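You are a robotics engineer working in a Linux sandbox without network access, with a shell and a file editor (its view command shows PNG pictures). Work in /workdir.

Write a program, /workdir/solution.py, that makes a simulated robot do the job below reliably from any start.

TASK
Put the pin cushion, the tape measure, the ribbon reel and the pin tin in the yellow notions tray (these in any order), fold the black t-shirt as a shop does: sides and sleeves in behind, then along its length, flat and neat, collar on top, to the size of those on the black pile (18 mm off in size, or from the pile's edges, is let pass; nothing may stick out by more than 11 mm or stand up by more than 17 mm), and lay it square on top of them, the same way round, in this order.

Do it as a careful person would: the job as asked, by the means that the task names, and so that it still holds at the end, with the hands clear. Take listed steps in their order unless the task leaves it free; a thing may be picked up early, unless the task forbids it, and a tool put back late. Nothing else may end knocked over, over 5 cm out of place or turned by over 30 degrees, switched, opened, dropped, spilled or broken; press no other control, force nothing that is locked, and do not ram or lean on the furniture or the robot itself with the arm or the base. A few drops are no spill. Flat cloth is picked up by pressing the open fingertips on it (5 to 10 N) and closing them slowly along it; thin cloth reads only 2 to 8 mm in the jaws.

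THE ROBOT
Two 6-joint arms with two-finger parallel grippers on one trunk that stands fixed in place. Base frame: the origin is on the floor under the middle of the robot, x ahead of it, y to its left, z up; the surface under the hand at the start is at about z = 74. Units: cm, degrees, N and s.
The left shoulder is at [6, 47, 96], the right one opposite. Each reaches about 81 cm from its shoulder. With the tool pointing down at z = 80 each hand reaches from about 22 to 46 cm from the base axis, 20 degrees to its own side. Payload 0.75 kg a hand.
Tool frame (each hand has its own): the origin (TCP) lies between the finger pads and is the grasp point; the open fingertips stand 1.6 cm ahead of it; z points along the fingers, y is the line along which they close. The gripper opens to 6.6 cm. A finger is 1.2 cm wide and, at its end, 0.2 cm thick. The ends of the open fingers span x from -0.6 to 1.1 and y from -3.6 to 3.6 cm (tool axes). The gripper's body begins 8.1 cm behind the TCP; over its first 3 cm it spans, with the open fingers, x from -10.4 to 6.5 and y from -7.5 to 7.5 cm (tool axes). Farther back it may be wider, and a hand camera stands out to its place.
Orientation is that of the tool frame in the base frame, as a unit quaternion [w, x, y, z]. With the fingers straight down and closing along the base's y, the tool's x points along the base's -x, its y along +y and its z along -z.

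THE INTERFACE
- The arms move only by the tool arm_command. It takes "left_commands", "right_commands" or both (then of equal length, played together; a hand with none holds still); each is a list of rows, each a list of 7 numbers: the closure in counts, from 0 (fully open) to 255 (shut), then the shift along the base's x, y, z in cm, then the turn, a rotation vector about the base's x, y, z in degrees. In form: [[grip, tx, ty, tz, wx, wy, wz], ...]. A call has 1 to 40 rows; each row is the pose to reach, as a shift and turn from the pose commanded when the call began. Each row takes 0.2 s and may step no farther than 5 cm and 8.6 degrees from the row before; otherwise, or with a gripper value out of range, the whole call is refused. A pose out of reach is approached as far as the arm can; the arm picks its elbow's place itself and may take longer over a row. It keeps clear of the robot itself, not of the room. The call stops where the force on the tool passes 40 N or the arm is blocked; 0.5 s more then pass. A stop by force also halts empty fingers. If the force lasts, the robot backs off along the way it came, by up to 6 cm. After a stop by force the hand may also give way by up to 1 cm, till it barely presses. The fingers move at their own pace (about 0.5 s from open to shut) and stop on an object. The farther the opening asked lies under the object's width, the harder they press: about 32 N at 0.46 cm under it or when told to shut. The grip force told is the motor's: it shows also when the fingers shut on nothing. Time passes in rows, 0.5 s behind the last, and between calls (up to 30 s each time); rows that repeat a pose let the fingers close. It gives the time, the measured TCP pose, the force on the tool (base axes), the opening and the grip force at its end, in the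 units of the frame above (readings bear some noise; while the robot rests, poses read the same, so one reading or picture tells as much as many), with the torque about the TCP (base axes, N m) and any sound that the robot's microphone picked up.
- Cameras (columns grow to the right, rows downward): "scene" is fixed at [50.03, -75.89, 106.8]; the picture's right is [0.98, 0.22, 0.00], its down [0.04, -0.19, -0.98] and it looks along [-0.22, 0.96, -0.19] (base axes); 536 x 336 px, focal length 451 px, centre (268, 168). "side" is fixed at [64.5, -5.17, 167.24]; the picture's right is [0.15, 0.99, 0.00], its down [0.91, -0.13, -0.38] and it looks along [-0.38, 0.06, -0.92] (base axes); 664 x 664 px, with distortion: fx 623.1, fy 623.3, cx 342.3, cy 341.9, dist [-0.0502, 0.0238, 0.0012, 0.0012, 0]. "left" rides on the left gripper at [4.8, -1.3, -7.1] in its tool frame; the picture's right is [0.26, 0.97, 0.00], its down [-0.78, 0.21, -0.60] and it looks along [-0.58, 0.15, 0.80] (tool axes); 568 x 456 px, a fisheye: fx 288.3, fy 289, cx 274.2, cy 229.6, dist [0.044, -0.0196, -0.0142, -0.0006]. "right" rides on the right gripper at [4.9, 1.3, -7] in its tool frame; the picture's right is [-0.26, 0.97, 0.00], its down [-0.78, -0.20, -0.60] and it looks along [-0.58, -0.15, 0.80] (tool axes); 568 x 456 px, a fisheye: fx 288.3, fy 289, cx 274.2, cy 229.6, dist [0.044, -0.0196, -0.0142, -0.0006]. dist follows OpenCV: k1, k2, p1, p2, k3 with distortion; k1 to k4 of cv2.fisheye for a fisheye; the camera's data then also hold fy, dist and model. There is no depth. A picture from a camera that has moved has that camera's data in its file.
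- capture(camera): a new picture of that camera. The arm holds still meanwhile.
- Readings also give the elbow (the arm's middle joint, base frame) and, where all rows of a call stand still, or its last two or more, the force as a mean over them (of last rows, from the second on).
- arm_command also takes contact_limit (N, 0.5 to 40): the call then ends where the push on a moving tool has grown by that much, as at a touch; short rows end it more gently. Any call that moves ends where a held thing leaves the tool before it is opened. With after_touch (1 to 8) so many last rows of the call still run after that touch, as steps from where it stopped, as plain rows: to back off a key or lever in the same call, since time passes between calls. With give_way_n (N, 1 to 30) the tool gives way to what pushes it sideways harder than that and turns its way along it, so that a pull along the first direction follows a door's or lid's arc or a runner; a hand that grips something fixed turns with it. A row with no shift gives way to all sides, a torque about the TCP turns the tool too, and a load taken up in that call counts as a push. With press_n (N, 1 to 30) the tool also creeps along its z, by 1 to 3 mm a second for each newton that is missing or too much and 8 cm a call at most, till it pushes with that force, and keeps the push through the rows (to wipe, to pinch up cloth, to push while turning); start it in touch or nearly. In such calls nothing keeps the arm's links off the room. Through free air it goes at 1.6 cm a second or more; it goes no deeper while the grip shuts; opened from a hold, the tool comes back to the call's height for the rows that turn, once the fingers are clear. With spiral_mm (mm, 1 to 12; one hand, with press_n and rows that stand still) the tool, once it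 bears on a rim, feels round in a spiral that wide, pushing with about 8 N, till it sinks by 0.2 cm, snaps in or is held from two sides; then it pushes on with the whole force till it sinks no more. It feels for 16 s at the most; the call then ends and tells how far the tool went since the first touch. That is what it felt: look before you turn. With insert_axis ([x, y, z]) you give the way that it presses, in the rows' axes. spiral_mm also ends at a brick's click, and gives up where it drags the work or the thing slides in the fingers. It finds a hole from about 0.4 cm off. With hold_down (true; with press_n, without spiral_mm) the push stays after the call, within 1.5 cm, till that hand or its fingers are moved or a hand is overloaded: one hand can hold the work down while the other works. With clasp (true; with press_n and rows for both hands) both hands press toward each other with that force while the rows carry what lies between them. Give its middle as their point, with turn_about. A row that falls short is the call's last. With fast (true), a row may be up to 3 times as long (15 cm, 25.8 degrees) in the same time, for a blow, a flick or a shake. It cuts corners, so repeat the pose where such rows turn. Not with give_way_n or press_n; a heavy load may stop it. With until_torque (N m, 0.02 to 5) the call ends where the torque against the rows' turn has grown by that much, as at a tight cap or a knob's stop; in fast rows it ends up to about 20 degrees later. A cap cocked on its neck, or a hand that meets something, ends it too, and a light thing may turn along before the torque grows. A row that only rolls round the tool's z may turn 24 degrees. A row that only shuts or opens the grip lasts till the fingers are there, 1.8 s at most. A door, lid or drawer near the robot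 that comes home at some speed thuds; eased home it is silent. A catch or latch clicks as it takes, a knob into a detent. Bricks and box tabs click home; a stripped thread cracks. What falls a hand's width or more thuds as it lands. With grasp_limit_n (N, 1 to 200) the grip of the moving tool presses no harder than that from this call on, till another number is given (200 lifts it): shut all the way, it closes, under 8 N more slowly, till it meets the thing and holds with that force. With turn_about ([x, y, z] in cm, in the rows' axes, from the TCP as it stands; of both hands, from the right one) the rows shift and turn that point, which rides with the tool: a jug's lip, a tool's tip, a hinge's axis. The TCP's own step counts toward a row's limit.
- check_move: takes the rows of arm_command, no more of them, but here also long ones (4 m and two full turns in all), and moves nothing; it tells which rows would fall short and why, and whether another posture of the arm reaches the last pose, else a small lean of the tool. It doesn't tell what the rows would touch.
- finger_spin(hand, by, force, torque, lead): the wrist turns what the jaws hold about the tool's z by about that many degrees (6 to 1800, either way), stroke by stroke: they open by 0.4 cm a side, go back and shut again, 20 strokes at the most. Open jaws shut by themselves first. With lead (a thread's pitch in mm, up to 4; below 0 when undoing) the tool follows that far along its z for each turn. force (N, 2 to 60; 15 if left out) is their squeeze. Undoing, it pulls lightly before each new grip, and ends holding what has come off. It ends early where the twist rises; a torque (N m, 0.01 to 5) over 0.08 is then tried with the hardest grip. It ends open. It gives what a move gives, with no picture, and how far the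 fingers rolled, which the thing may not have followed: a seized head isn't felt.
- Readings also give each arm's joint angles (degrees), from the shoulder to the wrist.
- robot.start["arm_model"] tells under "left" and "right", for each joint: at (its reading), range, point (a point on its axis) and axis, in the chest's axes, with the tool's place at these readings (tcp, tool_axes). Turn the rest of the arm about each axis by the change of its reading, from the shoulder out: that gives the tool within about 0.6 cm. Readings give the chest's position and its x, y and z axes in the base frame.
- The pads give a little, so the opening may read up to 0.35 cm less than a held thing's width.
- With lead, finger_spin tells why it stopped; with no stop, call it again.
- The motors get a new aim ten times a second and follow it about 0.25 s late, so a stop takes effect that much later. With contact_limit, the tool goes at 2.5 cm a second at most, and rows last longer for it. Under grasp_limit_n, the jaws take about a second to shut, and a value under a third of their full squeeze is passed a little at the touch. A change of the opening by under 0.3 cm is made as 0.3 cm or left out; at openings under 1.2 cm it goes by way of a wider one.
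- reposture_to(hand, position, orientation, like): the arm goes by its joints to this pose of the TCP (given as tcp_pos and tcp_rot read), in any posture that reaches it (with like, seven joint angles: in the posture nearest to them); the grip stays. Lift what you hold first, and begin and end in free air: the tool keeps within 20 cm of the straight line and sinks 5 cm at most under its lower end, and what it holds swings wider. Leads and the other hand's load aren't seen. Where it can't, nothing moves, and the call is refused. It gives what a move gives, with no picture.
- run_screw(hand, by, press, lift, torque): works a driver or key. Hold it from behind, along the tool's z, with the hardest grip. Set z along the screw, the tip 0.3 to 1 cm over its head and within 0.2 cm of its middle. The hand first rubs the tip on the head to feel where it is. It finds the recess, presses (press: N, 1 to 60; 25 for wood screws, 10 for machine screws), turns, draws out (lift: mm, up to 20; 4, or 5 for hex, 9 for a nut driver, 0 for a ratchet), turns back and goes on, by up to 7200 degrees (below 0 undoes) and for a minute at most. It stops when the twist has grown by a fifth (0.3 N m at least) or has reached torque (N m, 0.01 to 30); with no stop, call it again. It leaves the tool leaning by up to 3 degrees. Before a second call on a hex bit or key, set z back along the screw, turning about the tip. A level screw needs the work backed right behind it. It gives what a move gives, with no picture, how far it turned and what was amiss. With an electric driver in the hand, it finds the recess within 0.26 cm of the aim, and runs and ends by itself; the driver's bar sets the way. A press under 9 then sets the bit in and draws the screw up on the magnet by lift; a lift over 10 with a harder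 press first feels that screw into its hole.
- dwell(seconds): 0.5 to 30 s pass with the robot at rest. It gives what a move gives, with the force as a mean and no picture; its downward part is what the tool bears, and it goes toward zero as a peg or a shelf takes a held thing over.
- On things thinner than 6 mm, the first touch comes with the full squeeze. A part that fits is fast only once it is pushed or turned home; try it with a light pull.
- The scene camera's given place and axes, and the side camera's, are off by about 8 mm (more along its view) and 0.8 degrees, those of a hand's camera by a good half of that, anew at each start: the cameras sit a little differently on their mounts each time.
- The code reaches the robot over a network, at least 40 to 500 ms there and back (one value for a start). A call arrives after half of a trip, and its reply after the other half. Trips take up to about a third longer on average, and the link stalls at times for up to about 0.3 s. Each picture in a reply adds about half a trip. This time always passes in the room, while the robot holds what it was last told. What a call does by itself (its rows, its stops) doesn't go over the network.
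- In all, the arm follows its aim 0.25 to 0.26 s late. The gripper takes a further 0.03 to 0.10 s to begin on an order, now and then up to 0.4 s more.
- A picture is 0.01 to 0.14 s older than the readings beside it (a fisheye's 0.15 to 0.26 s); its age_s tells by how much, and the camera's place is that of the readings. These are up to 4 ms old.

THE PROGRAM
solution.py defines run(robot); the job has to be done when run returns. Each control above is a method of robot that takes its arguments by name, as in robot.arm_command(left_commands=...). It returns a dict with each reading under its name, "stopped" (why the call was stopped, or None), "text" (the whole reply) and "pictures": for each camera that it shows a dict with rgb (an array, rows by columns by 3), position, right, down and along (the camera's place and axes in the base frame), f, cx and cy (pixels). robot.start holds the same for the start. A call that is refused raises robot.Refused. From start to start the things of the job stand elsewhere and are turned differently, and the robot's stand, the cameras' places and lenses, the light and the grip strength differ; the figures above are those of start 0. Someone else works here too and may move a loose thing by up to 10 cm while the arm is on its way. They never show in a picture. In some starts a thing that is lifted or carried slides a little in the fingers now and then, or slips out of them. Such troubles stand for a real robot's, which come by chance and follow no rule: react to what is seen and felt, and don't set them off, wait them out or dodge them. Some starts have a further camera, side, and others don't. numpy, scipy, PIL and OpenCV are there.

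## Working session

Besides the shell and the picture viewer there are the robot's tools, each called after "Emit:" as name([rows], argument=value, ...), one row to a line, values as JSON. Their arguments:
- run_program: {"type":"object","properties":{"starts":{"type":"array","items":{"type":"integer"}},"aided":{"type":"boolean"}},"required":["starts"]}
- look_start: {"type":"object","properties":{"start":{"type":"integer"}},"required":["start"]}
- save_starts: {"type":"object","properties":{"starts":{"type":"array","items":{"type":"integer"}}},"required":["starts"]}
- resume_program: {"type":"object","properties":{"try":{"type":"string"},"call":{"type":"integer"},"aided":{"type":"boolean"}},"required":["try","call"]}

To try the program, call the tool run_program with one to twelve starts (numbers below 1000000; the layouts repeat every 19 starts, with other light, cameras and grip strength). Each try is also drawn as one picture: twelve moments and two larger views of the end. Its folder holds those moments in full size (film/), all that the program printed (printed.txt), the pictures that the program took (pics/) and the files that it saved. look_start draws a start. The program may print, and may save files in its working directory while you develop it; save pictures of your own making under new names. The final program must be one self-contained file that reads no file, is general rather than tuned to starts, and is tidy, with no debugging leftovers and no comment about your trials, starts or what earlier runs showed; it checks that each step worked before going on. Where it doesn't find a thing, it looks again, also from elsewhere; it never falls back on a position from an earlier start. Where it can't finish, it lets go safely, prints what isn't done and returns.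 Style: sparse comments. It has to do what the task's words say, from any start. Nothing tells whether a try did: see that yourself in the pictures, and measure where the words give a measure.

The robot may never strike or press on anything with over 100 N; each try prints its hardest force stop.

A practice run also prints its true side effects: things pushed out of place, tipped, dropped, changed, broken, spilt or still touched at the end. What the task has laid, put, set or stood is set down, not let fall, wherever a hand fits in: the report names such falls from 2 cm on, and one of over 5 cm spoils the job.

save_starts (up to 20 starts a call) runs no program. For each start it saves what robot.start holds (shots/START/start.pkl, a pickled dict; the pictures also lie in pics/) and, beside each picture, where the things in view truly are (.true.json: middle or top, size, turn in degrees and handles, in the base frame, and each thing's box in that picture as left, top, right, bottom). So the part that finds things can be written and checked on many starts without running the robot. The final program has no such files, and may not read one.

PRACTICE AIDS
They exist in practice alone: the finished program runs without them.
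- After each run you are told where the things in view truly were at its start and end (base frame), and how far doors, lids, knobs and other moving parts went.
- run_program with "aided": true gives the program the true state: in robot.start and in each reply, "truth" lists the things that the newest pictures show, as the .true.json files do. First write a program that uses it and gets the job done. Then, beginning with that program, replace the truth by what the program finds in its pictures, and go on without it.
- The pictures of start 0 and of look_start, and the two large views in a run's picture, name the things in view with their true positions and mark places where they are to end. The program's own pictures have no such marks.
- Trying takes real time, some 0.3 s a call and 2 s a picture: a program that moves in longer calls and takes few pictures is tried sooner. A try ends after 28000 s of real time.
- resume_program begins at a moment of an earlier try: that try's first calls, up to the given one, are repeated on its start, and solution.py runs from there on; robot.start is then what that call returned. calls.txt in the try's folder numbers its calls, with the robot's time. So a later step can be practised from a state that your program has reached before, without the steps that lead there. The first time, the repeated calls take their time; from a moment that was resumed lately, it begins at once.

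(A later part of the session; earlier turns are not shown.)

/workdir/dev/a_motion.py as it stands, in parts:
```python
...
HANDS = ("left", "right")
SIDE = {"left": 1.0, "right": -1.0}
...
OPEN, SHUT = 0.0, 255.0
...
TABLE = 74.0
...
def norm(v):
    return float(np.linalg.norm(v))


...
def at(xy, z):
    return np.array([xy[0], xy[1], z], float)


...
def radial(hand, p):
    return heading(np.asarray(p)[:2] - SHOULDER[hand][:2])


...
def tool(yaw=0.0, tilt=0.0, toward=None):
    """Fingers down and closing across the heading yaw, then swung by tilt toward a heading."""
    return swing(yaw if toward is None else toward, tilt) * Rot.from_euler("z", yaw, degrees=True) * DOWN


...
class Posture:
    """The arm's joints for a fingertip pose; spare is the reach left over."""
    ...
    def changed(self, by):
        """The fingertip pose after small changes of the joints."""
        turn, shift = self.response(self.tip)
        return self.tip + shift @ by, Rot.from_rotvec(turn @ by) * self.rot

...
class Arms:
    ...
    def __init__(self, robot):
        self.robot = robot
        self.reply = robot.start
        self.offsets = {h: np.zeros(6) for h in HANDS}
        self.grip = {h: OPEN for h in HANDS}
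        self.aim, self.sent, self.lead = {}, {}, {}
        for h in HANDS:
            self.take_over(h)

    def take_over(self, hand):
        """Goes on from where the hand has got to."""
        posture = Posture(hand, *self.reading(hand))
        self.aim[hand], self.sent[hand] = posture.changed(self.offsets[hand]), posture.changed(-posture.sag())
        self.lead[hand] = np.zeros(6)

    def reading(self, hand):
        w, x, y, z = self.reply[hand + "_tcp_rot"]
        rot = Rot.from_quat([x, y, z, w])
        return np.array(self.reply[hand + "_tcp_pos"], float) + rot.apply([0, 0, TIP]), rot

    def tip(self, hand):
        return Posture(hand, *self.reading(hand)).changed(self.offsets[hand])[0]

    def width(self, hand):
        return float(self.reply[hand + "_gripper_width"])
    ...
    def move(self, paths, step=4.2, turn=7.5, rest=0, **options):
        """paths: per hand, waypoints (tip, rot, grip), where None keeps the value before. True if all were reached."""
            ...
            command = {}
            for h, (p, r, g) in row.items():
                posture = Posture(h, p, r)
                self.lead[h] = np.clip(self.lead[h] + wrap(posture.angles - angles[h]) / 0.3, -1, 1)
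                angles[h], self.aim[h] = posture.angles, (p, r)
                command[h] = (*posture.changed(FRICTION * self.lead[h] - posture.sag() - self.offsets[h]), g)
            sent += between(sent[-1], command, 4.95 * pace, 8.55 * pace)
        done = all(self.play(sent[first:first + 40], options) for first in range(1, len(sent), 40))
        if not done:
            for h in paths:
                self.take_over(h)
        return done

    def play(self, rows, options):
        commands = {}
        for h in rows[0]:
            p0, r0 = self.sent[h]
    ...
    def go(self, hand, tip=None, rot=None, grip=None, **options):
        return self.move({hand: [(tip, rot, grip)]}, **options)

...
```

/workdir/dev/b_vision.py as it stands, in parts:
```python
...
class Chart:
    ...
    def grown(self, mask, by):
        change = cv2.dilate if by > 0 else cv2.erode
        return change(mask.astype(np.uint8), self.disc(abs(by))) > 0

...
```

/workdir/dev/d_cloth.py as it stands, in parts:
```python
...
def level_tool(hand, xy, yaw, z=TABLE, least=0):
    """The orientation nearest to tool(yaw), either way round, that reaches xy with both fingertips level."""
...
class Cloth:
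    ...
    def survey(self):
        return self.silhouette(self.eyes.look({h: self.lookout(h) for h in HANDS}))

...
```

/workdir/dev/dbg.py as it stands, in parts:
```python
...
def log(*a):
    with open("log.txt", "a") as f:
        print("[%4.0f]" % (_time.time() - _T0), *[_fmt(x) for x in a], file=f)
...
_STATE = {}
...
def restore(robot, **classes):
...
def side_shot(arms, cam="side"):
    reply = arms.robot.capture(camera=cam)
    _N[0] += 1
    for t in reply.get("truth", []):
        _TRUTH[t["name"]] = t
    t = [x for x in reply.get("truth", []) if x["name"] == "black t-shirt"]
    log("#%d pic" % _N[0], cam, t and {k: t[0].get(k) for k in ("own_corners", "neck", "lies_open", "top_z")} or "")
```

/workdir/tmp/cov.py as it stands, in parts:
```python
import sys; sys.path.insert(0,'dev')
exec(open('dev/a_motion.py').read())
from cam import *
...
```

```bash
cd /workdir; cat dev/d_cloth.py dev/lib10.py dev/dbg.py dev/build.sh dev/resume.py
```

```text
# ---------------------------------------------------------------- handling cloth

PILE_HEIGHT = 6.2
SQUARE = np.array([[1, 1], [1, -1], [-1, -1], [-1, 1]])


def level_tool(hand, xy, yaw, z=TABLE, least=0):
    """The orientation nearest to tool(yaw), either way round, that reaches xy with both fingertips level."""
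    outward = radial(hand, xy)
    turn = wrap(yaw - outward, 180)
    for share in (1, 0.8, 0.6, 0.4, 0.2, 0):
        for tilt in range(least, 46 if share == 0 else 40, 3):
            rot = tool(outward + share * turn, tilt)
            if Posture(hand, at(xy, z), rot).lack(1.5) == 0:
                return rot
    return tool(outward, 45)


def outline(chart, mask):
    contour = max(cv2.findContours(mask.astype(np.uint8), cv2.RETR_EXTERNAL, cv2.CHAIN_APPROX_NONE)[0], key=len)
    return chart.xy[contour[:, 0, 1], contour[:, 0, 0]]


class Cloth:
    """Sees the shirt on the table, pinches it up and lets it go."""

    def __init__(self, arms, eyes, pictures, near):
        self.arms, self.eyes, self.near = arms, eyes, near
        self.chart = Chart(near + 0.3, near + 58, -55, 48, 0.3)
        chart = Chart(near + 1, near + 58, -88, 25, 0.4)
        share, count = votes(pictures, chart, TABLE + 1, lambda colour: ~pale(colour) & ~yellow(colour))
        solid = ndimage.binary_fill_holes((share > 0.85) & (count > 1))
        blobs = sorted(chart.blobs(chart.grown(chart.grown(solid, -4), 4), 120)[:2], key=lambda b: chart.y[b].mean())
        if len(blobs) < 2:
            raise Trouble("the shirt and the pile could not be told apart")
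        middle, yaw, length, width = chart.box(blobs[0])
        self.pile = middle + turned(SQUARE * [length / 2, width / 2], yaw)
        self.heap = chart.xy[blobs[1]].mean(0)

    def without_pile(self, picture, chart):
        scale = (picture.place[2] - TABLE) / (picture.place[2] - TABLE - PILE_HEIGHT)
        corners = np.vstack([self.pile, picture.place[:2] + scale * (self.pile - picture.place[:2])])
        cells = cv2.convexHull(np.round((corners - chart.origin)[:, ::-1] / chart.cell).astype(np.int32))
        return ~chart.grown(cv2.fillConvexPoly(np.zeros(chart.x.shape, np.uint8), cells, 1), 1.2)

    def silhouette(self, pictures, z=TABLE + 0.3):
        """Sets the shirt's mask on the chart, and the mask of its print."""
        chart = self.chart
        black, bright = np.zeros((2, *chart.x.shape), bool)
        for p in pictures:
            colour, seen = p.top(chart, z)
            seen &= self.without_pile(p, chart)
            black |= seen & dark(colour)
            bright |= seen & ~dark(colour)
        black &= ~bright
        blobs = chart.blobs(chart.grown(chart.grown(black, -0.4), 0.4), 40)
        if not blobs:
            raise Trouble("the shirt is not to be seen")
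        self.mask = blobs[0]
        self.print = chart.grown(chart.grown(self.mask & bright, -0.6), 0.6)
        return self.mask

    def lookout(self, hand):
        return np.array([max(self.near + 9, 33), 14 * SIDE[hand], 112]), tool(-15 * SIDE[hand])

    def survey(self):
        return self.silhouette(self.eyes.look({h: self.lookout(h) for h in HANDS}))

    def pinch(self, grasps, opening=JAWS, z=TABLE, press=0.25, tilt=0):
        """grasps: {hand: (xy, yaw)}. Presses the open fingertips on the cloth and shuts them; True if all hold some."""
        down, shut = {}, {}
        for h, (xy, yaw) in grasps.items():
            rot = level_tool(h, xy, yaw, z, tilt)
            z0 = z + 0.9 * np.hypot(*rot.apply([0, 0, 1.0])[:2])
            down[h] = [(at(xy, z0 + 7), rot, counts(opening)), (at(xy, z0 + 2), rot, None), (at(xy, z0 + 0.6), rot, None),
                       (at(xy, z0 - press), rot, None)]
            shut[h] = [(at(xy, z0 - press - 0.03 * s), None, counts(opening * (1 - s))) for s in (0.2, 0.4, 0.6, 0.8, 1)]
        self.arms.move(down)
        self.arms.move(shut, rest=1, grasp_limit_n=200)
        return all(self.arms.width(h) > 0.04 for h in grasps)

    def let_go(self, hands, opening=4.0, lift=7.0):
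        self.arms.move({h: [(None, None, counts(opening)), (self.arms.aim[h][0] + lift * UP, None, None)] for h in hands})

    def corner(self, direction):
        """The place to pinch at the silhouette's far end in a direction."""
        edge = outline(self.chart, self.mask)
        tip = edge[np.argmax(edge @ direction)]
        around = self.mask & (np.linalg.norm(self.chart.xy - tip, axis=-1) < 4)
        inward = unit(self.chart.xy[around].mean(0) - tip)
        return tip + 1.6 * inward, heading(inward)

    def trail(self, hand):
        """Lets the shirt hang from one hand and draws it out over the table; returns where to pinch its lowest point."""
        s, free, arms = SIDE[hand], other(hand), self.arms
        x = self.near + 18
        top, end = np.array([x, -4 * s, 131]), np.array([x - 9, 36 * s, 90])
        rot = tool(radial(hand, top), 50)
        arms.move({hand: [(arms.aim[hand][0] + 8 * UP, None, None), (top, rot, None), STILL, STILL, (top - 7 * UP, None, None),
                          (end, tool(radial(hand, end), 15), None)],
                   free: [(at(arms.aim[free][0], max(arms.aim[free][0][2], 96)), None, OPEN), ((x - 12, -36 * s, 104), tool(), None),
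                          STILL, STILL, STILL, ((x - 4, -9 * s, 101), tool(40 * s), None)]}, rest=2)
        self.silhouette([self.eyes.picture(free)])
        xy, yaw = self.corner(unit(top[:2] - end[:2]))
        return xy, yaw, arms.tip(hand)

    def take_from_heap(self):
        hand = "right" if self.heap[1] < 0 else "left"
        picture = self.eyes.look_at(hand, self.heap, 38, 10 * -SIDE[hand])
        edge = outline(self.chart, self.silhouette([picture]))
        middle = self.chart.xy[self.mask].mean(0)
        edge = edge[np.linalg.norm(edge - SHOULDER[hand][:2], axis=1) < 66]
        tip = edge[np.argmax(np.linalg.norm(edge - middle, axis=1))]
        self.pinch({hand: self.corner(unit(tip - middle))})
        return hand


def peg(arms, pegs, depth=1.6, margin=0.8, press=0.2, keep=0.5, tilt=0):
    """pegs: {hand: (edge xy, inward heading)}"""
    down, shut = {}, {}
    opening = depth + margin
    for h, (edge, inward) in pegs.items():
        rot = level_tool(h, edge, inward + 90, TABLE, tilt)
        closing = unit(rot.apply([0, 1.0, 0])[:2]); closing *= np.sign(closing @ along(inward))
        xy = edge + (depth - margin) / 2 * closing
        z0 = TABLE + 0.9 * np.hypot(*rot.apply([0, 0, 1.0])[:2])
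        down[h] = [(at(xy, z0 + 6), rot, counts(opening)), (at(xy, z0 + 2), rot, None), (at(xy, z0 + 0.6), rot, None), (at(xy, z0 - press), rot, None)]
        shut[h] = [(at(xy + keep * s * opening / 2 * closing, z0 - press - 0.03 * s), None, counts(opening * (1 - s))) for s in (0.25, 0.5, 0.75, 1)]
    arms.move(down)
    arms.move(shut, rest=1)



def body(c, lo=25, hi=43):
    ch = c.chart
    xs = np.arange(max(lo, c.near + 1.5), hi, 0.6)
    out = {}
    for s in (1, -1):
        ys = [s * (s * ch.y[0][c.mask[int((x - ch.origin[0]) / ch.cell)]]).max() + 0.15 * s for x in xs]
        out[s] = np.polyfit(xs, ys, 1)
    return out


def border(c, x, s):
    ch = c.chart
    ys = ch.y[0][c.mask[int((x - ch.origin[0]) / ch.cell)]]
    return np.array([x, ys.max() + 0.15 if s > 0 else ys.min() - 0.15])


def flip(arms, hand, line, goal=None, end_z=1.2, lean=0, n=8, extra=0.8):
    """waypoints that carry the held edge over the line y = line(x)"""
    p, rot = arms.aim[hand]
    yaw = heading(-rot.apply([1.0, 0, 0]) + rot.apply([0, 0, 1.0]))
    axis = np.degrees(np.arctan(line[0]))
    q = turned(p[:2] - [0, line[1]], -axis)
    s, r = np.sign(q[1]), abs(q[1])
    end = r - extra if goal is None else goal
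    turn = wrap(2 * (axis - yaw), 180)
    out = []
    for a in np.linspace(0, 1, n + 1)[1:]:
        z = TABLE + 0.55 * r * (1 - abs(2 * a - 1) ** 1.6) + end_z * min(1, 4 * a)
        xy = turned([q[0], s * (r - a * (r + end))], axis) + [0, line[1]]
        out.append((at(xy, z), tool(yaw + a * turn, lean * a, axis + 90 * s), None))
    return out




import time as _time, pickle as _pickle
_T0 = _time.time()
_N = [0]
_DATA = []
_TRUTH = {}
def _fmt(x):
    if isinstance(x, (np.ndarray, float, np.floating)): return np.round(x, 2).tolist()
    if isinstance(x, (tuple, list)): return [_fmt(v) for v in x]
    if isinstance(x, dict): return {k: _fmt(v) for k, v in x.items()}
    return x
def log(*a):
    with open("log.txt", "a") as f:
        print("[%4.0f]" % (_time.time() - _T0), *[_fmt(x) for x in a], file=f)
def _keep(name, *what):
    with open(name, "ab") as f:
        _pickle.dump(what, f)
_play0 = Arms.play
_STATE = {}
def _snapshot():
    out = {}
    for k, o in _STATE.items():
        out[k] = (type(o).__name__, {a: v for a, v in vars(o).items() if a not in ("robot", "arms", "eyes", "clear", "check", "mask", "print", "pictures", "notions")})
        d = out[k][1]
        if "reply" in d: d["reply"] = {a: v for a, v in d["reply"].items() if a not in ("pictures", "truth", "text", "arm_model")}
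        if "chart" in d: c = d["chart"]; d["chart"] = (c.x[0, 0], c.x[-1, 0] + c.cell / 2, c.y[0, 0], c.y[0, -1] + c.cell / 2, c.cell)
    _keep("state.pkl", _N[0], out)
def restore(robot, **classes):
    import base64
    n, state, (e, cl) = _pickle.loads(base64.b64decode(_RESUME))
    _N[0] = n
    _keep("calib.pkl", e, cl)
    for k, (cls, d) in state.items():
        o = _STATE[k] = object.__new__(classes.get(k) or globals()[cls])
        vars(o).update(d)
        if "chart" in d: o.chart = Chart(*d["chart"])
    for k, o in _STATE.items():
        if k != "arms": o.arms = _STATE["arms"]
        if k not in ("arms", "eyes"): o.eyes = _STATE["eyes"]
    _STATE["arms"].robot = robot
    _STATE["eyes"].clear = {h: cv2.imdecode(np.frombuffer(c, np.uint8), 0) for h, c in cl.items()}
    return _STATE
def begin(robot, cls):
    arms = _STATE["arms"] = Arms(robot)
    eyes = _STATE["eyes"] = Eyes(arms)
    pictures = eyes.calibrate()
    near, left_end = table_edges(pictures)
    notions = _STATE["notions"] = Notions(arms, eyes, pictures, near, left_end)
    cloth = _STATE["cloth"] = cls(arms, eyes, pictures, near)
    log("table", near, left_end, "pile", cloth.pile, "heap", cloth.heap)
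    arms.go("right", (30, -40, 108), tool(0))
    notions.clear_away()
    arms.go("left", (32, 34, 104), tool(0))
    log("NOTIONS DONE")
    return _STATE
def _play1(self, rows, options):
    before = dict(self.sent)
    ok = _play0(self, rows, options)
    _N[0] += 1
    for h in rows[-1]:
        p, r = self.aim[h]
        log("#%d t=%.1f" % (_N[0], self.reply["time_s"]), h[0], len(rows), "to", np.round(p, 1), "tilt %d" % np.degrees(np.arccos(min(1, -r.as_matrix()[2, 2]))), "err", np.round(self.tip(h) - p, 1),
            "F", np.round(self.reply[h + "_force"]).astype(int), "w", self.width(h), options or "", self.reply["stopped"] or "", "" if ok else "NOTOK")
    if not ok or "out of reach" in self.reply["text"] or "sound" in self.reply["text"]:
        log("TEXT", [l for l in self.reply["text"].split("\n") if not l.startswith(("left_", "right_", "chest", "time_s", "left j", "right j"))])
    _keep("moves.pkl", _N[0], before, rows, {k: v for k, v in self.reply.items() if k not in ("pictures", "truth")}, dict(self.sent), dict(self.grip))
    _snapshot()
    return ok
Arms.play = _play1
def _shot1(self, hand):
    reply = self.arms.robot.capture(camera=hand)
    _N[0] += 1
    for t in reply.get("truth", []):
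        _TRUTH[t["name"]] = t
    t = [x for x in reply.get("truth", []) if x["name"] == "black t-shirt"]
    log("#%d pic" % _N[0], hand, t and {k: t[0].get(k) for k in ("own_corners", "neck", "lies_open", "top_z")} or "")
    _keep("shots.pkl", _N[0], hand, {k: v for k, v in reply["pictures"][hand].items() if k != "rgb"}, self.arms.reading(hand), reply.get("truth"))
    return Picture(reply["pictures"][hand], hand, *self.arms.reading(hand))
Eyes.shot = _shot1
_fit0 = fit_errors
def fit_errors(pictures, clear):
    e, n = _fit0(pictures, clear)
    log("calib", n, e)
    _keep("calib.pkl", e, {h: cv2.imencode(".png", c)[1].tobytes() for h, c in clear.items()})
    return e, n
def side_shot(arms, cam="side"):
    reply = arms.robot.capture(camera=cam)
    _N[0] += 1
    for t in reply.get("truth", []):
        _TRUTH[t["name"]] = t
    t = [x for x in reply.get("truth", []) if x["name"] == "black t-shirt"]
    log("#%d pic" % _N[0], cam, t and {k: t[0].get(k) for k in ("own_corners", "neck", "lies_open", "top_z")} or "")
#!/bin/sh
cd /workdir/dev
cat a_motion.py b_vision.py c_notions.py $(ls d_*.py e_*.py 2>/dev/null) dbg.py "$@" > ../solution.py
python -m py_compile ../solution.py
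"""usage: resume.py RUNDIR CALL exp.py -> builds solution.py with the state after that call"""
import sys,pickle,base64,subprocess
def recs(f):
    out=[]
    with open(f,'rb') as fh:
        while True:
            try: out.append(pickle.load(fh))
            except EOFError: return out
d,n=sys.argv[1],int(sys.argv[2])
st=[s for s in recs(d+'/state.pkl') if s[0]<=n][-1][1]
open('/workdir/dev/_resume.py','w').write('\n_RESUME = %r\n'%base64.b64encode(pickle.dumps((n,st,recs(d+'/calib.pkl')[-1]))))
subprocess.run(['/workdir/dev/build.sh','_resume.py']+sys.argv[3:],check=True)
```

```bash
cd /workdir; for f in exp4 exp7 exp11 exp12 exp13 exp14; do echo "#### $f"; cat dev/$f.py; done; cat tmp/lg.sh tmp/v.py tmp/z.py tmp/ld.py
```

```text
#### exp4


def run(robot):
    S = begin(robot, Cloth)
    c, arms = S["cloth"], S["arms"]
    hand = c.take_from_heap()
    for k in range(2):
        xy, yaw, held = c.trail(hand)
        log("tip", xy, yaw, held)
        side_shot(arms)
        hand = other(hand)
        c.pinch({hand: (xy, yaw)})
        if k == 0:
            arms.go(other(hand), grip=OPEN)
    d, hgt = norm(held[:2] - xy), held[2] - TABLE
    span = np.hypot(d, hgt) + 1.0
    log("span", d, hgt, span)
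    def both(x, z, tilt):
        return {h: ((x, s * span / 2, z), tool(-50 * s, tilt), None) for h, s in SIDE.items()}
    x0 = c.near + 6
    ws = [{h: (at(arms.aim[h][0], 100), None, None) for h in HANDS}, both(46, 116, 40), both(x0 + 32, 112, 45), both(x0, 76, 15)]
    arms.move({h: [w[h] for w in ws] for h in HANDS})
    c.let_go(HANDS)
    c.survey()
    side_shot(arms)
#### exp7


def truth_frame():
    t = _TRUTH["black t-shirt"]
    k, neck = np.array(t["own_corners"])[:, :2], np.array(t["neck"])[:2]
    hem = k[:2].mean(0)
    return neck, heading(neck - hem), norm(neck - hem), {"left": max(k[2:], key=lambda p: p[1]), "right": min(k[2:], key=lambda p: p[1])}


def run(robot):
    S = restore(robot)
    c, arms = S["cloth"], S["arms"]
    c.survey()
    g = {h: c.corner(unit([1, s])) for h, s in SIDE.items()}
    c.pinch({h: (g[h][0] + [0.3, 0], -75 * s) for h, s in SIDE.items()}, opening=4.5)
    span = norm(g["left"][0] - g["right"][0]) + 0.5
    def both(x, z, tilt, toward=22):
        return {h: ((x, s * span / 2, z), tool(-90 * s, tilt, -toward * s), None) for h, s in SIDE.items()}
    def go(ws, **k):
        arms.move({h: [w[h] for w in ws] for h in HANDS}, **k)
    go([{h: (at(arms.aim[h][0], 84), None, None) for h in HANDS}, both(50, 123, 60)])
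    go([both(73, 122, 82), both(71.5, 114, 74), both(52, 96, 45), both(33, 77.5, 10), both(27, 75.5, 0)], step=4.6, turn=8)
    c.let_go(HANDS)
    c.survey()
    side_shot(arms)
    top, yaw, L, sleeves = truth_frame()
    log("frame", top, yaw, L)
    def place(down, y):
        return top + turned([-down, y], yaw)
    for h, s in SIDE.items():
        o = other(h)
        sl = turned(sleeves[h] - top, -yaw) + [-0.8, -1.3 * s]
        hem = np.array([-min(L - 1.3, top[0] - 30.5), 16 * s])
        c.pinch({h: (place(-sl[0], sl[1]), 0), o: (place(-hem[0], hem[1]), 45 * s)}, opening=4.5)
        paths = {h: [], o: []}
        for a in np.linspace(0, 1, 9)[1:]:
            for hand, p, y0, y1 in ((h, sl, 0, 0), (o, hem, 45 * s, -45 * s)):
                r = abs(p[1]) - 10.4
                y = s * (10.4 + r * np.cos(a * np.pi))
                z = TABLE + 0.65 * r * np.sin(a * np.pi) + 1.3 * min(1, 4 * a) + (1.5 * a if hand == h else 0)
                paths[hand].append((at(place(-p[0], y), z), tool(y0 + a * (y1 - y0)), None))
        arms.move(paths)
        side_shot(arms, "scene")
        c.let_go(HANDS)
        c.survey()
        side_shot(arms)
    g = {h: (place(min(L - 1.3, top[0] - 30.5), 8.5 * s), -90 * s) for h, s in SIDE.items()}
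    c.pinch(g, opening=4.5, tilt=25)
    r = min(L - 1.3, top[0] - 30.5) - 23.7
    paths = {h: [] for h in HANDS}
    for a in np.linspace(0, 1, 11)[1:]:
        for h, s in SIDE.items():
            z = TABLE + 0.75 * r * np.sin(a * np.pi) + 1.3 * min(1, 4 * a) + 1.5 * a
            paths[h].append((at(place(23.7 + r * np.cos(a * np.pi), 8.5 * s), z), tool(-90 * s, 25, -90 * s), None))
    arms.move(paths)
    side_shot(arms, "scene")
    c.let_go(HANDS)
    c.survey()
    side_shot(arms)
    side_shot(arms, "scene")
#### exp11

def run(robot):
    S = restore(robot)
    c, arms, eyes = S["cloth"], S["arms"], S["eyes"]
    c.survey()
    b = body(c); mid = (b[1] + b[-1]) / 2
    for h, s in SIDE.items():
        xy, inward = c.corner(unit([0.25, s]))
        peg(arms, {h: (xy - 1.6 * along(inward), inward)}, 2.0)
        arms.move({h: flip(arms, h, mid + [0, 10.0 * s], end_z=1.5)}, step=3)
        c.let_go([h], 2.5, 5)
        arms.move({h: [((50, 25 * s, 90), tool(-20 * s), OPEN)]})
    c.survey()
    side_shot(arms)
    x0 = 56
    def spot(x, s): return np.array([x, np.polyval(mid, x) + 8.5 * s])
    paths = {}
    for h, s in SIDE.items():
        rot = tool(-45 * s, 35)
        paths[h] = [(at(spot(x0, s), 80), rot, counts(2)), (at(spot(x0, s), 76), None, None), (at(spot(x0, s), 74.7), None, None)]
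    arms.move(paths)
    arms.move({h: [(at(spot(x0 + 10, s), 74.7), None, None)] for h, s in SIDE.items()}, step=1.5)
    side_shot(arms, "scene")
    arms.move({h: [(at(spot(x0 + 10, s), 80), None, None)] for h, s in SIDE.items()})
    c.survey()
    side_shot(arms)
#### exp12


def carry(arms, hand, goal, rise, end_z, yaw1, lean=0, toward=0, n=8):
    p, rot = arms.aim[hand]
    yaw = heading(-rot.apply([1.0, 0, 0]) + rot.apply([0, 0, 1.0]))
    turn = wrap(yaw1 - yaw, 180)
    return [(at(p[:2] + a * (goal - p[:2]), TABLE + rise * (1 - abs(2 * a - 1) ** 1.6) + end_z * min(1, 4 * a)), tool(yaw + a * turn, lean * a, toward), None) for a in np.linspace(0, 1, n + 1)[1:]]


def run(robot):
    S = restore(robot)
    c, arms, eyes = S["cloth"], S["arms"], S["eyes"]
    c.survey()
    b = body(c, 58, 72); mid = (b[1] + b[-1]) / 2
    log(b)
    mid = np.polyfit([35, 65], [(border(c, 35, 1)[1] + border(c, 35, -1)[1]) / 2, np.polyval(mid, 65)], 1)
    hem = c.chart.x[c.mask & (np.abs(c.chart.y - np.polyval(mid, 30)) < 4)].min()
    log(mid, hem)
    for h, s in SIDE.items():
        xy, inward = c.corner(unit([-0.3, s]))
        log("corner", xy, inward)
        peg(arms, {h: (xy - 1.6 * along(inward), inward)}, 1.8)
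        goal = np.array([hem + 0.7, np.polyval(mid, hem) + s * 4.2])
        arms.move({h: carry(arms, h, goal, 3.5, 1.0, -inward + 90, 15, 90 * s)}, step=2)
        c.let_go([h], 2.5, 5)
        arms.move({h: [((36, 25 * s, 90), tool(-20 * s), OPEN)]})
    c.survey()
    side_shot(arms)
    side_shot(arms, "scene")
    g = {}
    for h, s in SIDE.items():
        y = border(c, hem + 3, s)[1] - 2.0 * s
        g[h] = (np.array([c.chart.x[c.mask & (np.abs(c.chart.y - y) < 0.7)].min(), y]), 0)
    log(g)
    peg(arms, g, 2.0, tilt=24)
    pull = arms.aim["left"][0][0] - 26
    arms.move({h: [(arms.aim[h][0] + [-pull, 0, 1.0], None, None)] for h in HANDS}, step=2)
    paths = {h: carry(arms, h, arms.aim[h][0][:2] + 43 * unit([1, mid[0]]), 14, 2.2, 90, 0, 0, 12) for h in HANDS}
    paths = {h: [(p, tool(-90 * SIDE[h], 24), g) for p, r, g in path] for h, path in paths.items()}
    arms.move(paths)
    side_shot(arms, "scene")
    c.let_go(HANDS, 2.5, 5)
    c.survey()
    side_shot(arms)
    side_shot(arms, "scene")
#### exp13


def run(robot):
    S = restore(robot)
    c, arms, eyes = S["cloth"], S["arms"], S["eyes"]
    h = "right"
    c.survey()
    mid, yaw, L, W = c.chart.box(c.chart.grown(c.chart.grown(c.mask, -2), 2))
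    log("bundle", mid, yaw, L, W)
    arms.go("left", (32, 34, 104), tool(0))
    def pile(z):
        p = eyes.look_at(h, c.pile.mean(0), 42, 0)
        ch = Chart.around(c.pile.mean(0), 24, 0.15)
        colour, seen = p.top(ch, z)
        box = ch.box(ch.grown(ch.grown(ch.blobs(dark(colour) & seen, 100)[0], -2), 2))
        log("pile", box, p.place, {k: v for k, v in _TRUTH.items() if "pile" in k or "shirt" in k})
        return box
    pm, pyaw, pl, pw = pile(79.5)
    edge = mid - L / 2 * along(yaw)
    peg(arms, {h: (edge, yaw)}, 2.6, 1.0, press=0.0)
    p, rot = arms.aim[h]
    yaw0 = heading(-rot.apply([1.0, 0, 0]) + rot.apply([0, 0, 1.0]))
    spin = wrap(pyaw - yaw) - 180
    def pose(s, z): return at(pm + s * along(pyaw), z)
    arms.move({h: [(p + [1, 0, 6], None, None), (at(mid + [-2, -8], 100), None, None), (at(mid + [-8, -20], 110), tool(yaw0), None)]}, step=3.5)
    side_shot(arms, "scene")
    arms.move({h: [(at(mid + [-8, -28], 110), tool(yaw0 + spin / 2), None), (pose(pl / 2 + 2, 109), tool(yaw0 + spin), None)]}, rest=3)
    side_shot(arms, "scene")
    end = -pl / 2 + 1.6
    arms.move({h: [(pose(pl / 2 + 1, 102), None, None), (pose(0, 91), None, None), (pose(end + 4, 84), None, None), (pose(end, 81.6), None, None)]}, step=2)
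    side_shot(arms, "scene")
    c.let_go([h], 3, 6)
    pile(82)
    side_shot(arms, "scene")
#### exp14


def run(robot):
    S = restore(robot)
    c, arms, eyes = S["cloth"], S["arms"], S["eyes"]
    for h in HANDS: arms.take_over(h)
    def bundle():
        c.survey()
        box = c.chart.box(c.chart.grown(c.chart.grown(c.mask, -2), 2))
        log("bundle", box)
        return box
    h = "right"
    def pile(z, at_):
        p = eyes.look_at(h, at_ + [3, 0], 42, 0)
        ch = Chart.around(at_, 24, 0.15)
        colour, seen = p.top(ch, z)
        box = ch.box(ch.grown(ch.grown(ch.blobs(dark(colour) & seen, 100)[0], -2), 2))
        log("pile", box, [(t["centre"], t["yaw"]) for t in arms.robot.capture(camera=h)["truth"] if "folded" in t["name"]]); _N[0] += 1
        return box
    pm, pyaw, pl, pw = pile(79.5, c.pile.mean(0))
    n = along(pyaw + 90)
    start = pm - (pw / 2 + 3) * n
    rot = tool(pyaw + 90, 12)
    arms.move({h: [(at(start, 88), rot, OPEN), (at(start, 75.3), None, None)]})
    arms.move({h: [(at(start + 5 * n, 75.3), None, None)]}, step=1, contact_limit=20)
    if not arms.reply["stopped"]:
        arms.move({h: [(at(start + 9 * n, 75.3), None, None), (at(start + 9 * n + 10 * along(pyaw + 75), 75.3), tool(pyaw + 72, 12), None), (at(start + 9 * n + 10 * along(pyaw + 75) + [0, 10], 75.3), tool(90, 12), None)]}, step=1.6)
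    arms.move({h: [(arms.aim[h][0] + [0, -2, 0], None, None), (arms.aim[h][0] + [0, -2, 14], None, None)]})
    pile(79.5, pm + [-5, 20])
    mid, yaw, L, W = bundle()
    # drag nearer, then twist
    h = "left"
    rot = tool(-100, 0)
    arms.move({h: [(at(mid - [4, 0], 82), rot, OPEN), (at(mid - [4, 0], 77), None, None), (at(mid - [4, 0], 75.3), None, None)]})
    arms.move({h: [(at([42, 10], 74.9), None, None)]}, step=1.6)
    arms.move({h: [(None, tool(-10), None), (None, tool(80), None)]}, turn=7)
    arms.move({h: [(at([42, 10], 84), None, None)]})
    mid, yaw, L, W = bundle()
    side_shot(arms)
    side_shot(arms, "scene")
#!/bin/bash
grep -v 'pic [lr]' runs/$1/log.txt | grep -v 'w 6\.[0-9]' | sed -e "s/'own_corners'/c/; s/'lies_open'/open/; s/{'grasp_limit_n': 200}//; s/, /,/g; s/^\[ *[0-9]*\] //" | cut -c1-${2:-170}
tail -1 runs/$1/log.txt | cut -c1-7; grep -A8 Traceback runs/$1/printed.txt | tail -5
exec(open('tmp/ld.py').read())
import cam
rows=[]
n=int(sys.argv[1])
for d in sys.argv[2:]:
    fs=[f for f in sorted(glob.glob('runs/'+d+'/pics/*.png')) if '/000' not in f and ('side' in f or 'scene' in f)][-n:]
    for f in fs:
        if 'side' in f: rows.append(gam(cam.ortho(cam.load(f),74,15,85,-45,45,.2),.6))
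        else: rows.append(gam(cv2.resize(cv2.imread(f)[:,50:482],(450,350)),.6))
cv2.imwrite('tmp/a.png',tile(rows,(n if n<=4 else 3 if n in (5,6,9) else 4) if n>1 else 3))
"""zoomed views: z.py N run [x0 x1 y0 y1]"""
exec(open('tmp/ld.py').read())
import cam
n=int(sys.argv[1]); box=[float(v) for v in sys.argv[3:7]] or [22,80,-22,26]
fs=[f for f in sorted(glob.glob('runs/'+sys.argv[2]+'/pics/*.png')) if '/000' not in f and ('side' in f or 'scene' in f)][-n:]
ims=[]
for f in fs:
    if 'side' in f: im=cam.ortho(cam.load(f),74,*box,(box[1]-box[0])/480)
    else:
        im=cv2.imread(f)[100:260,60:380]; im=cv2.resize(im,None,fx=1.6,fy=1.6,interpolation=cv2.INTER_CUBIC)
    ims.append(gam(im,.5))
H=max(i.shape[0] for i in ims)
side=[i for i,f in zip(ims,fs) if 'side' in f]; sc=[i for i,f in zip(ims,fs) if 'scene' in f]
sc=[np.vstack([sc[k][:240],sc[k+1][:240] if k+1<len(sc) else 0*sc[k][:240]]) for k in range(0,len(sc),2)]
cv2.imwrite('tmp/a.png',np.hstack([cv2.resize(i,(i.shape[1],480)) for i in side+sc]))
import sys,glob,pickle,time,os
exec(open('solution.py').read())
log=print; _keep=lambda *a:0
sys.path.insert(0,'dev')
from cam import tile,gam
def recs(f):
    out=[]
    with open(f,'rb') as fh:
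        while True:
            try: out.append(pickle.load(fh))
            except EOFError: return out
def pics(d):
    """{call: Picture} of a run, calibrated; .truth attached"""
    e,cl=recs(d+'/calib.pkl')[-1]; cl={h:cv2.imdecode(np.frombuffer(c,np.uint8),0) for h,c in cl.items()}
    fs=[f for f in sorted(glob.glob(d+'/pics/*.png')) if '/000' not in f and ('left' in f or 'right' in f)]
    out={}; R=recs(d+'/shots.pkl')
    for f,(n,h,data,reading,truth) in zip(fs[len(fs)-len(R):],R):
        data['rgb']=cv2.imread(f)[:,:,::-1]; p=Picture(data,h,*reading).prepare(e[h],cl[h]); p.truth={t['name']:t for t in truth or []}; p.file=f; out[n]=p
    return out
def show(colour,seen=None,g=.6):
    im=(np.clip(colour*.8,0,1)**g*255).astype(np.uint8)
    if seen is not None: im[~seen]=(40,0,60)
    return np.ascontiguousarray(im[::-1,::-1,::-1])
def px(ch,p):
    i=(np.asarray(p)[...,:2]-ch.origin)/ch.cell
    return np.round(np.stack([ch.x.shape[1]-1-i[...,1],ch.x.shape[0]-1-i[...,0]],-1)).astype(int)
def grid(im,ch,step=10):
    for x in range(-100,100,step):
        for y in range(-100,100,step): cv2.drawMarker(im,tuple(px(ch,(x,y)).tolist()),(0,0,255),cv2.MARKER_CROSS,3)
        cv2.putText(im,str(x),(0,int(px(ch,(x,0))[1])),0,.35,(0,0,255)); cv2.putText(im,str(x),(int(px(ch,(0,x))[0])-6,9),0,.35,(0,0,255))
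    return im
```

```bash
cd /workdir; cat runs/019_start12/log.txt | sed -e "s/'own_corners'/c/; s/'lies_open'/open/; s/{'grasp_limit_n': 200}//; s/, /,/g; s/^\[ *[0-9]*\] //" | cut -c1-210 | head -70; cat runs/021_start12/log.txt | sed -e "s/, /,/g; s/^\[ *[0-9]*\] //" | cut -c1-230 | head -30
```

```text
#132 t=236.2 l 3 to [33.0,14.0,112.0] tilt 0 err [0.1,-0.4,-0.1] F [-1,0,0] w 6.55   
#132 t=236.2 r 3 to [33.0,-14.0,112.0] tilt 0 err [0.2,-0.3,-0.0] F [0,1,-2] w 6.58   
#133 pic left {c: [[33.9,-16.3,74.2],[32.6,16.7,75.0],[70.9,3.7,75.3],[65.6,4.2,76.8]],'neck': [76.3,3.7,74.2],open: 0.59,'top_z': 77.9}
#134 pic right {c: [[33.9,-16.3,74.2],[32.6,16.7,75.0],[70.9,3.7,75.3],[65.6,4.2,76.8]],'neck': [76.3,3.7,74.2],open: 0.59,'top_z': 77.9}
{1: [0.05,10.35],-1: [0.08,-12.25]}
[0.08,-2.12] 29.15
corner [32.82,15.55] -65.34
#135 t=239.9 l 12 to [32.4,16.5,73.8] tilt 0 err [0.2,-0.3,0.4] F [-2,3,15] w 2.53   
#136 t=241.6 l 5 to [32.6,16.0,73.8] tilt 0 err [0.4,-0.4,0.5] F [-3,4,12] w 0.34   
#137 t=244.4 l 11 to [29.9,4.5,75.0] tilt 14 err [0.5,0.1,-0.1] F [-2,5,1] w 0.34   
#138 t=245.9 l 3 to [29.9,4.5,80.0] tilt 14 err [0.3,-0.0,-0.4] F [0,-1,-2] w 2.53   
#139 t=247.8 l 6 to [36.0,25.0,90.0] tilt 0 err [0.2,-0.2,0.2] F [2,-2,0] w 6.59   
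corner [34.09,-14.11] 84.92
#140 t=250.8 r 12 to [34.0,-15.2,73.8] tilt 0 err [0.3,-0.0,0.4] F [-3,-4,20] w 2.53   
#141 t=252.5 r 5 to [34.1,-14.6,73.8] tilt 0 err [0.4,0.1,0.5] F [-3,-5,17] w 0.25   
#142 t=255.2 r 10 to [29.9,-3.9,75.0] tilt 14 err [0.2,-0.5,-0.3] F [-2,-4,1] w 0.22   
#143 t=261.4 r 3 to [29.9,-3.9,80.0] tilt 14 err [0.3,-0.3,-0.3] F [1,2,-1] w 2.53   
#144 t=263.2 r 6 to [36.0,-25.0,90.0] tilt 0 err [0.2,-0.0,-0.2] F [2,2,0] w 6.59   
#145 t=265.5 l 8 to [33.0,14.0,112.0] tilt 0 err [-0.1,-0.3,-0.3] F [-3,3,-3] w 6.59   
#145 t=265.5 r 8 to [33.0,-14.0,112.0] tilt 0 err [0.1,-0.2,-0.4] F [-1,0,0] w 6.59   
#146 pic left {c: [[30.3,-5.6,75.7],[30.3,4.4,75.4],[70.8,3.8,75.3],[65.4,4.2,76.8]],'neck': [76.3,3.8,74.2],open: 0.54,'top_z': 77.7}
#147 pic right {c: [[30.3,-5.6,75.7],[30.3,4.4,75.4],[70.8,3.8,75.3],[65.4,4.2,76.8]],'neck': [76.3,3.8,74.2],open: 0.54,'top_z': 77.7}
#148 pic side {c: [[30.3,-5.6,75.7],[30.3,4.4,75.4],[70.8,3.8,75.3],[65.4,4.2,76.8]],'neck': [76.3,3.8,74.2],open: 0.54,'top_z': 77.7}
#149 pic scene {c: [[30.3,-5.6,75.7],[30.3,4.4,75.4],[70.8,3.8,75.3],[65.4,4.2,76.8]],'neck': [76.3,3.8,74.2],open: 0.54,'top_z': 77.7}
{'left': [[28.25,8.85],0],'right': [[29.15,-7.85],0]}
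#150 t=270.0 l 14 to [28.8,8.8,74.2] tilt 24 err [0.4,-0.4,0.6] F [-3,4,17] w 2.77   
#150 t=270.0 r 14 to [29.7,-7.9,74.2] tilt 24 err [0.4,0.0,0.5] F [-2,-3,15] w 2.79   
#151 t=271.7 l 5 to [29.5,8.8,74.1] tilt 24 err [0.6,-0.8,0.6] F [-4,3,14] w 0.46   
#151 t=271.7 r 5 to [30.4,-7.9,74.1] tilt 24 err [0.4,0.4,0.6] F [-3,-5,13] w 0.17   
#152 t=273.2 l 2 to [26.0,8.8,75.1] tilt 24 err [0.3,-0.3,-0.1] F [3,-3,-2] w 0.18   
#152 t=273.2 r 2 to [26.9,-7.9,75.1] tilt 24 err [0.2,-0.1,-0.2] F [2,2,-2] w 0.17   
#153 t=278.3 l 23 to [68.9,12.4,76.2] tilt 55 err [-1.0,-0.6,1.2] F [0,-1,1] w 0.17   NOTOK
#153 t=278.3 r 23 to [69.8,-4.3,76.2] tilt 63 err [-2.1,-0.3,1.9] F [-4,-2,3] w 0.15   NOTOK
TEXT ['right hand out of reach,approached as far as the arm can: row 22 (row 22: joint 2 at its end (1 is at the shoulder); short by 1.2 cm and 0.0 degrees)','stops so far: 2,the hardest at 40 N']
#154 pic scene {c: [[68.0,-2.2,78.5],[68.9,8.6,75.8],[68.8,3.5,75.1],[63.9,4.2,76.4]],'neck': [74.2,3.2,74.2],open: 0.29,'top_z': 79.0}
#155 t=280.4 l 3 to [67.9,11.9,82.4] tilt 49 err [-0.2,0.5,-1.7] F [3,-2,-2] w 2.46   NOTOK
#155 t=280.4 r 3 to [67.7,-4.6,83.1] tilt 64 err [-0.1,-0.2,-1.0] F [5,2,-3] w 2.46   NOTOK
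TEXT ['stops so far: 2,the hardest at 40 N']
#156 t=284.5 l 17 to [33.0,14.0,112.0] tilt 0 err [0.2,0.1,0.9] F [-2,3,-3] w 6.57   
#156 t=284.5 r 17 to [33.0,-14.0,112.0] tilt 0 err [0.1,0.0,0.5] F [-2,-3,-2] w 6.57   
#157 pic left {c: [[69.3,-1.3,75.5],[68.9,8.2,75.3],[68.8,3.5,75.2],[63.8,4.2,76.5]],'neck': [74.2,3.2,74.2],open: 0.29,'top_z': 78.1}
#158 pic right {c: [[69.3,-1.3,75.5],[68.9,8.2,75.3],[68.8,3.5,75.2],[63.8,4.2,76.5]],'neck': [74.2,3.2,74.2],open: 0.29,'top_z': 78.1}
#159 pic side {c: [[69.3,-1.3,75.5],[68.9,8.2,75.3],[68.8,3.5,75.2],[63.8,4.2,76.5]],'neck': [74.2,3.2,74.2],open: 0.29,'top_z': 78.1}
#160 pic scene {c: [[69.3,-1.3,75.5],[68.9,8.2,75.3],[68.8,3.5,75.2],[63.8,4.2,76.5]],'neck': [74.2,3.2,74.2],open: 0.29,'top_z': 78.1}
#161 t=289.2 r 15 to [46.2,-65.3,107.0] tilt 0 err [-0.2,0.3,-0.3] F [-4,1,-2] w 6.57   
#162 pic right {'own_corners': [[69.3,-1.3,75.5],[68.9,8.2,75.3],[68.8,3.5,75.2],[63.8,4.2,76.5]],'neck': [74.2,3.2,74.2],'lies_open': 0.29,'top_z': 78.1}
pile [[46.9,-63.7],34.29,23.54,21.14] [[[46.2,-64.0,79.2],-58.0],[[46.7,-64.5,77.1],-57.0],[[46.9,-63.7,75.0],-60.0]]
#164 t=294.6 r 21 to [54.5,-74.9,75.3] tilt 7 err [0.1,0.3,-0.1] F [1,-1,0] w 6.57   
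#165 t=297.6 r 5 to [51.7,-70.8,75.3] tilt 7 err [0.1,-0.1,-0.2] F [6,-2,-1] w 6.57 {'contact_limit': 20}  
#166 t=301.7 r 17 to [46.2,-48.0,75.3] tilt 11 err [0.6,-0.8,0.8] F [3,-3,4] w 6.57   
#167 t=303.4 r 5 to [46.2,-50.0,89.3] tilt 11 err [-0.1,0.1,0.0] F [0,0,-2] w 6.57   
#168 t=307.1 r 15 to [40.7,-43.7,107.0] tilt 0 err [-0.2,0.1,0.0] F [0,0,-2] w 6.57   
#169 pic right {'own_corners': [[69.3,-1.3,75.5],[68.9,8.2,75.3],[68.8,3.5,75.2],[63.8,4.2,76.5]],'neck': [74.2,3.2,74.2],'lies_open': 0.29,'top_z': 78.1}
pile [[38.72,-38.09],37.15,23.47,21.68] [[[38.2,-38.0,79.2],-55.0],[[38.7,-38.5,77.1],-54.0],[[39.7,-39.3,75.0],-56.0]]
#171 t=310.4 l 10 to [33.0,14.0,112.0] tilt 0 err [-0.1,-0.2,-0.4] F [4,-3,3] w 6.57   
#171 t=310.4 r 10 to [33.0,-14.0,112.0] tilt 0 err [-0.1,0.2,-0.3] F [-3,-3,-3] w 6.57   
#172 pic left {'own_corners': [[69.3,-1.3,75.5],[68.9,8.2,75.3],[68.8,3.5,75.2],[63.8,4.2,76.5]],'neck': [74.2,3.2,74.2],'lies_open': 0.29,'top_z': 78.1}
#173 pic right {'own_corners': [[69.3,-1.3,75.5],[68.9,8.2,75.3],[68.8,3.5,75.2],[63.8,4.2,76.5]],'neck': [74.2,3.2,74.2],'lies_open': 0.29,'top_z': 78.1}
bundle [[39.3,-39.77],32.01,26.22,24.72]
#174 t=314.9 l 22 to [35.3,-39.8,75.3] tilt 63 err [-0.8,12.5,13.7] F [0,4,2] w 6.57   NOTOK
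TEXT ['left hand out of reach,approached as far as the arm can: row 15 (row 15: joint 2 at its end (1 is at the shoulder); short by 1.1 cm and 2.0 degrees)','stops so far: 2,the hardest at 40 N']
#175 t=320.9 l 26 to [42.0,10.0,74.9] tilt 39 err [-0.8,-1.7,-0.1] F [0,-5,5] w 6.59   
#176 t=326.5 l 25 to [42.0,10.0,74.9] tilt 0 err [1.6,1.4,-0.9] F [2,6,10] w 6.57   
#177 t=327.8 l 3 to [42.0,10.0,84.0] tilt 0 err [-0.4,-0.1,-1.5] F [1,0,-2] w 6.57   
#178 t=331.5 l 15 to [33.0,14.0,112.0] tilt 0 err [-0.2,0.0,-1.5] F [0,0,-2] w 6.57   
#178 t=331.5 r 15 to [33.0,-14.0,112.0] tilt 0 err [-0.1,0.2,-0.4] F [0,-2,0] w 6.57   
#179 pic left {'own_corners': [[69.3,-1.3,75.5],[68.9,8.2,75.3],[68.8,3.5,75.2],[63.8,4.2,76.5]],'neck': [74.2,3.2,74.2],'lies_open': 0.29,'top_z': 78.1}
#180 pic right {'own_corners': [[69.3,-1.3,75.5],[68.9,8.2,75.3],[68.8,3.5,75.2],[63.8,4.2,76.5]],'neck': [74.2,3.2,74.2],'lies_open': 0.29,'top_z': 78.1}
bundle [[39.39,-39.97],32.66,26.17,24.53]
#181 pic side {'own_corners': [[69.3,-1.3,75.5],[68.9,8.2,75.3],[68.8,3.5,75.2],[63.8,4.2,76.5]],'neck': [74.2,3.2,74.2],'lies_open': 0.29,'top_z': 78.1}
#182 pic scene {'own_corners': [[69.3,-1.3,75.5],[68.9,8.2,75.3],[68.8,3.5,75.2],[63.8,4.2,76.5]],'neck': [74.2,3.2,74.2],'lies_open': 0.29,'top_z': 78.1}
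```

```bash
cd /workdir; python - <<'E'
import re
s=open('dev/a_motion.py').read()
s=s.replace('''        self.aim, self.sent, self.lead = {}, {}, {}
''','''        self.aim, self.sent, self.lead, self.unsure = {}, {}, {}, set()
''')
s=s.replace('''        self.lead[hand] = np.zeros(6)

    def reading''','''        self.lead[hand] = np.zeros(6)
        self.unsure.add(hand)

    def pin_down(self, hand):
        """After a move through free air, what the hand misses by tells the pose that was really commanded."""
        tip, rot = Posture(hand, *self.reading(hand)).changed(self.offsets[hand])
        (aim, aim_rot), (sent, sent_rot) = self.aim[hand], self.sent[hand]
        self.sent[hand] = sent + tip - aim, rot * aim_rot.inv() * sent_rot
        self.unsure.remove(hand)

    def reading''')
s=s.replace('''        if not done:
            for h in paths:
                self.take_over(h)
        return done
''','''        for h in paths:
            if not done:
                self.take_over(h)
            elif h in self.unsure and self.aim[h][0][2] > TABLE + 9 and norm(self.aim[h][0] - rows[0][h][0]) > 4:
                self.pin_down(h)
        return done
''')
open('dev/a_motion.py','w').write(s)
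s=open('dev/dbg.py').read()
s=s.replace('''    _STATE["arms"].robot = robot
''','''    _STATE["arms"].robot = robot
    vars(_STATE["arms"]).setdefault("unsure", set(HANDS))
''')
open('dev/dbg.py','w').write(s)
E
cat > dev/exp15.py <<'E'


def run(robot):
    S = restore(robot)
    c, arms, eyes = S["cloth"], S["arms"], S["eyes"]
    arms.move({h: [((36, 20 * s, 104), None, None)] for h, s in SIDE.items()})
    def bundle():
        c.survey()
        box = c.chart.box(c.chart.grown(c.chart.grown(c.mask, -2), 2))
        log("bundle", box)
        return box
    mid, yaw, L, W = bundle()
    arms.go("right", (30, -36, 104), tool(0))
    h = "left"
    p = mid - [3, 0]
    rot = level_tool(h, p, radial(h, p))
    arms.move({h: [(at(p, 82), rot, OPEN), (at(p, 77), None, None), (at(p, 75.2), None, None)]})
    arms.move({h: [(at([41, 12], 74.8), tool(radial(h, p)), None)]}, step=2)
    arms.move({h: [(at([41, 12], 84), None, None)]})
    mid, yaw, L, W = bundle()
    side_shot(arms)
    arms.go("right", (30, -36, 104), tool(0))
    r = radial(h, mid)
    arms.move({h: [(at(mid, 84), tool(r - 90), OPEN), (at(mid, 77), None, None), (at(mid, 74.8), None, None)]})
    arms.move({h: [(None, tool(r), None)]}, turn=7)
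    arms.move({h: [(None, tool(r + 90), None)]}, turn=7)
    arms.move({h: [(at(mid, 84), None, None)]})
    mid, yaw, L, W = bundle()
    side_shot(arms)
    side_shot(arms, "scene")
E
python dev/resume.py runs/019_start12 160 lib10.py exp15.py
```

```text
(no output)
```

Emit:
resume_program(try="019_start12", call=160, aided=true)

```text
start 12: the program ran to its end; ended at 320 s after 22 calls; force stops 0; side effects: none; picture: runs/022_start12/film.png
truly, at the start (base frame, cm): pin cushion middle [39.6, 26.7, 75.6], turned -80.0 degrees; yellow notions tray top [58.1, 24.5, 74.4], turned 63.0 degrees; tape measure middle [30.6, 8.0, 75.0], turned -65.0 degrees; ribbon reel middle [33.3, 19.4, 75.1], turned -96.0 degrees; pin tin middle [41.5, 5.8, 75.0], turned -82.0 degrees; black t-shirt middle [51.2, -27.8, 77.0], its own corners (two of the hem, then the upper outer ends) [[43.7, -25.1, 74.2], [49.9, -30.5, 74.4], [49.3, -36.2, 74.1], [46.5, -18.4, 74.1]], the middle of its top edge [60.9, -31.1, 74.9], 18% lying open; notions tray middle [58.1, 24.5, 75.5], turned -117.0 degrees
truly, at the end (base frame, cm): pin cushion middle [68.4, 35.8, 76.0], turned -39.0 degrees; yellow notions tray top [64.6, 39.2, 74.4], turned 89.0 degrees; tape measure middle [68.7, 42.5, 75.4], turned -11.0 degrees; ribbon reel middle [61.9, 35.8, 75.5], turned -61.0 degrees; pin tin middle [61.6, 42.7, 75.4], turned -4.0 degrees; black t-shirt middle [47.1, 11.1, 75.2], its own corners (two of the hem, then the upper outer ends) [[37.8, 14.2, 75.5], [39.7, 5.5, 75.3], [39.1, 9.7, 75.1], [44.4, 9.7, 76.3]], the middle of its top edge [33.5, 9.3, 74.2], 29% lying open
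```

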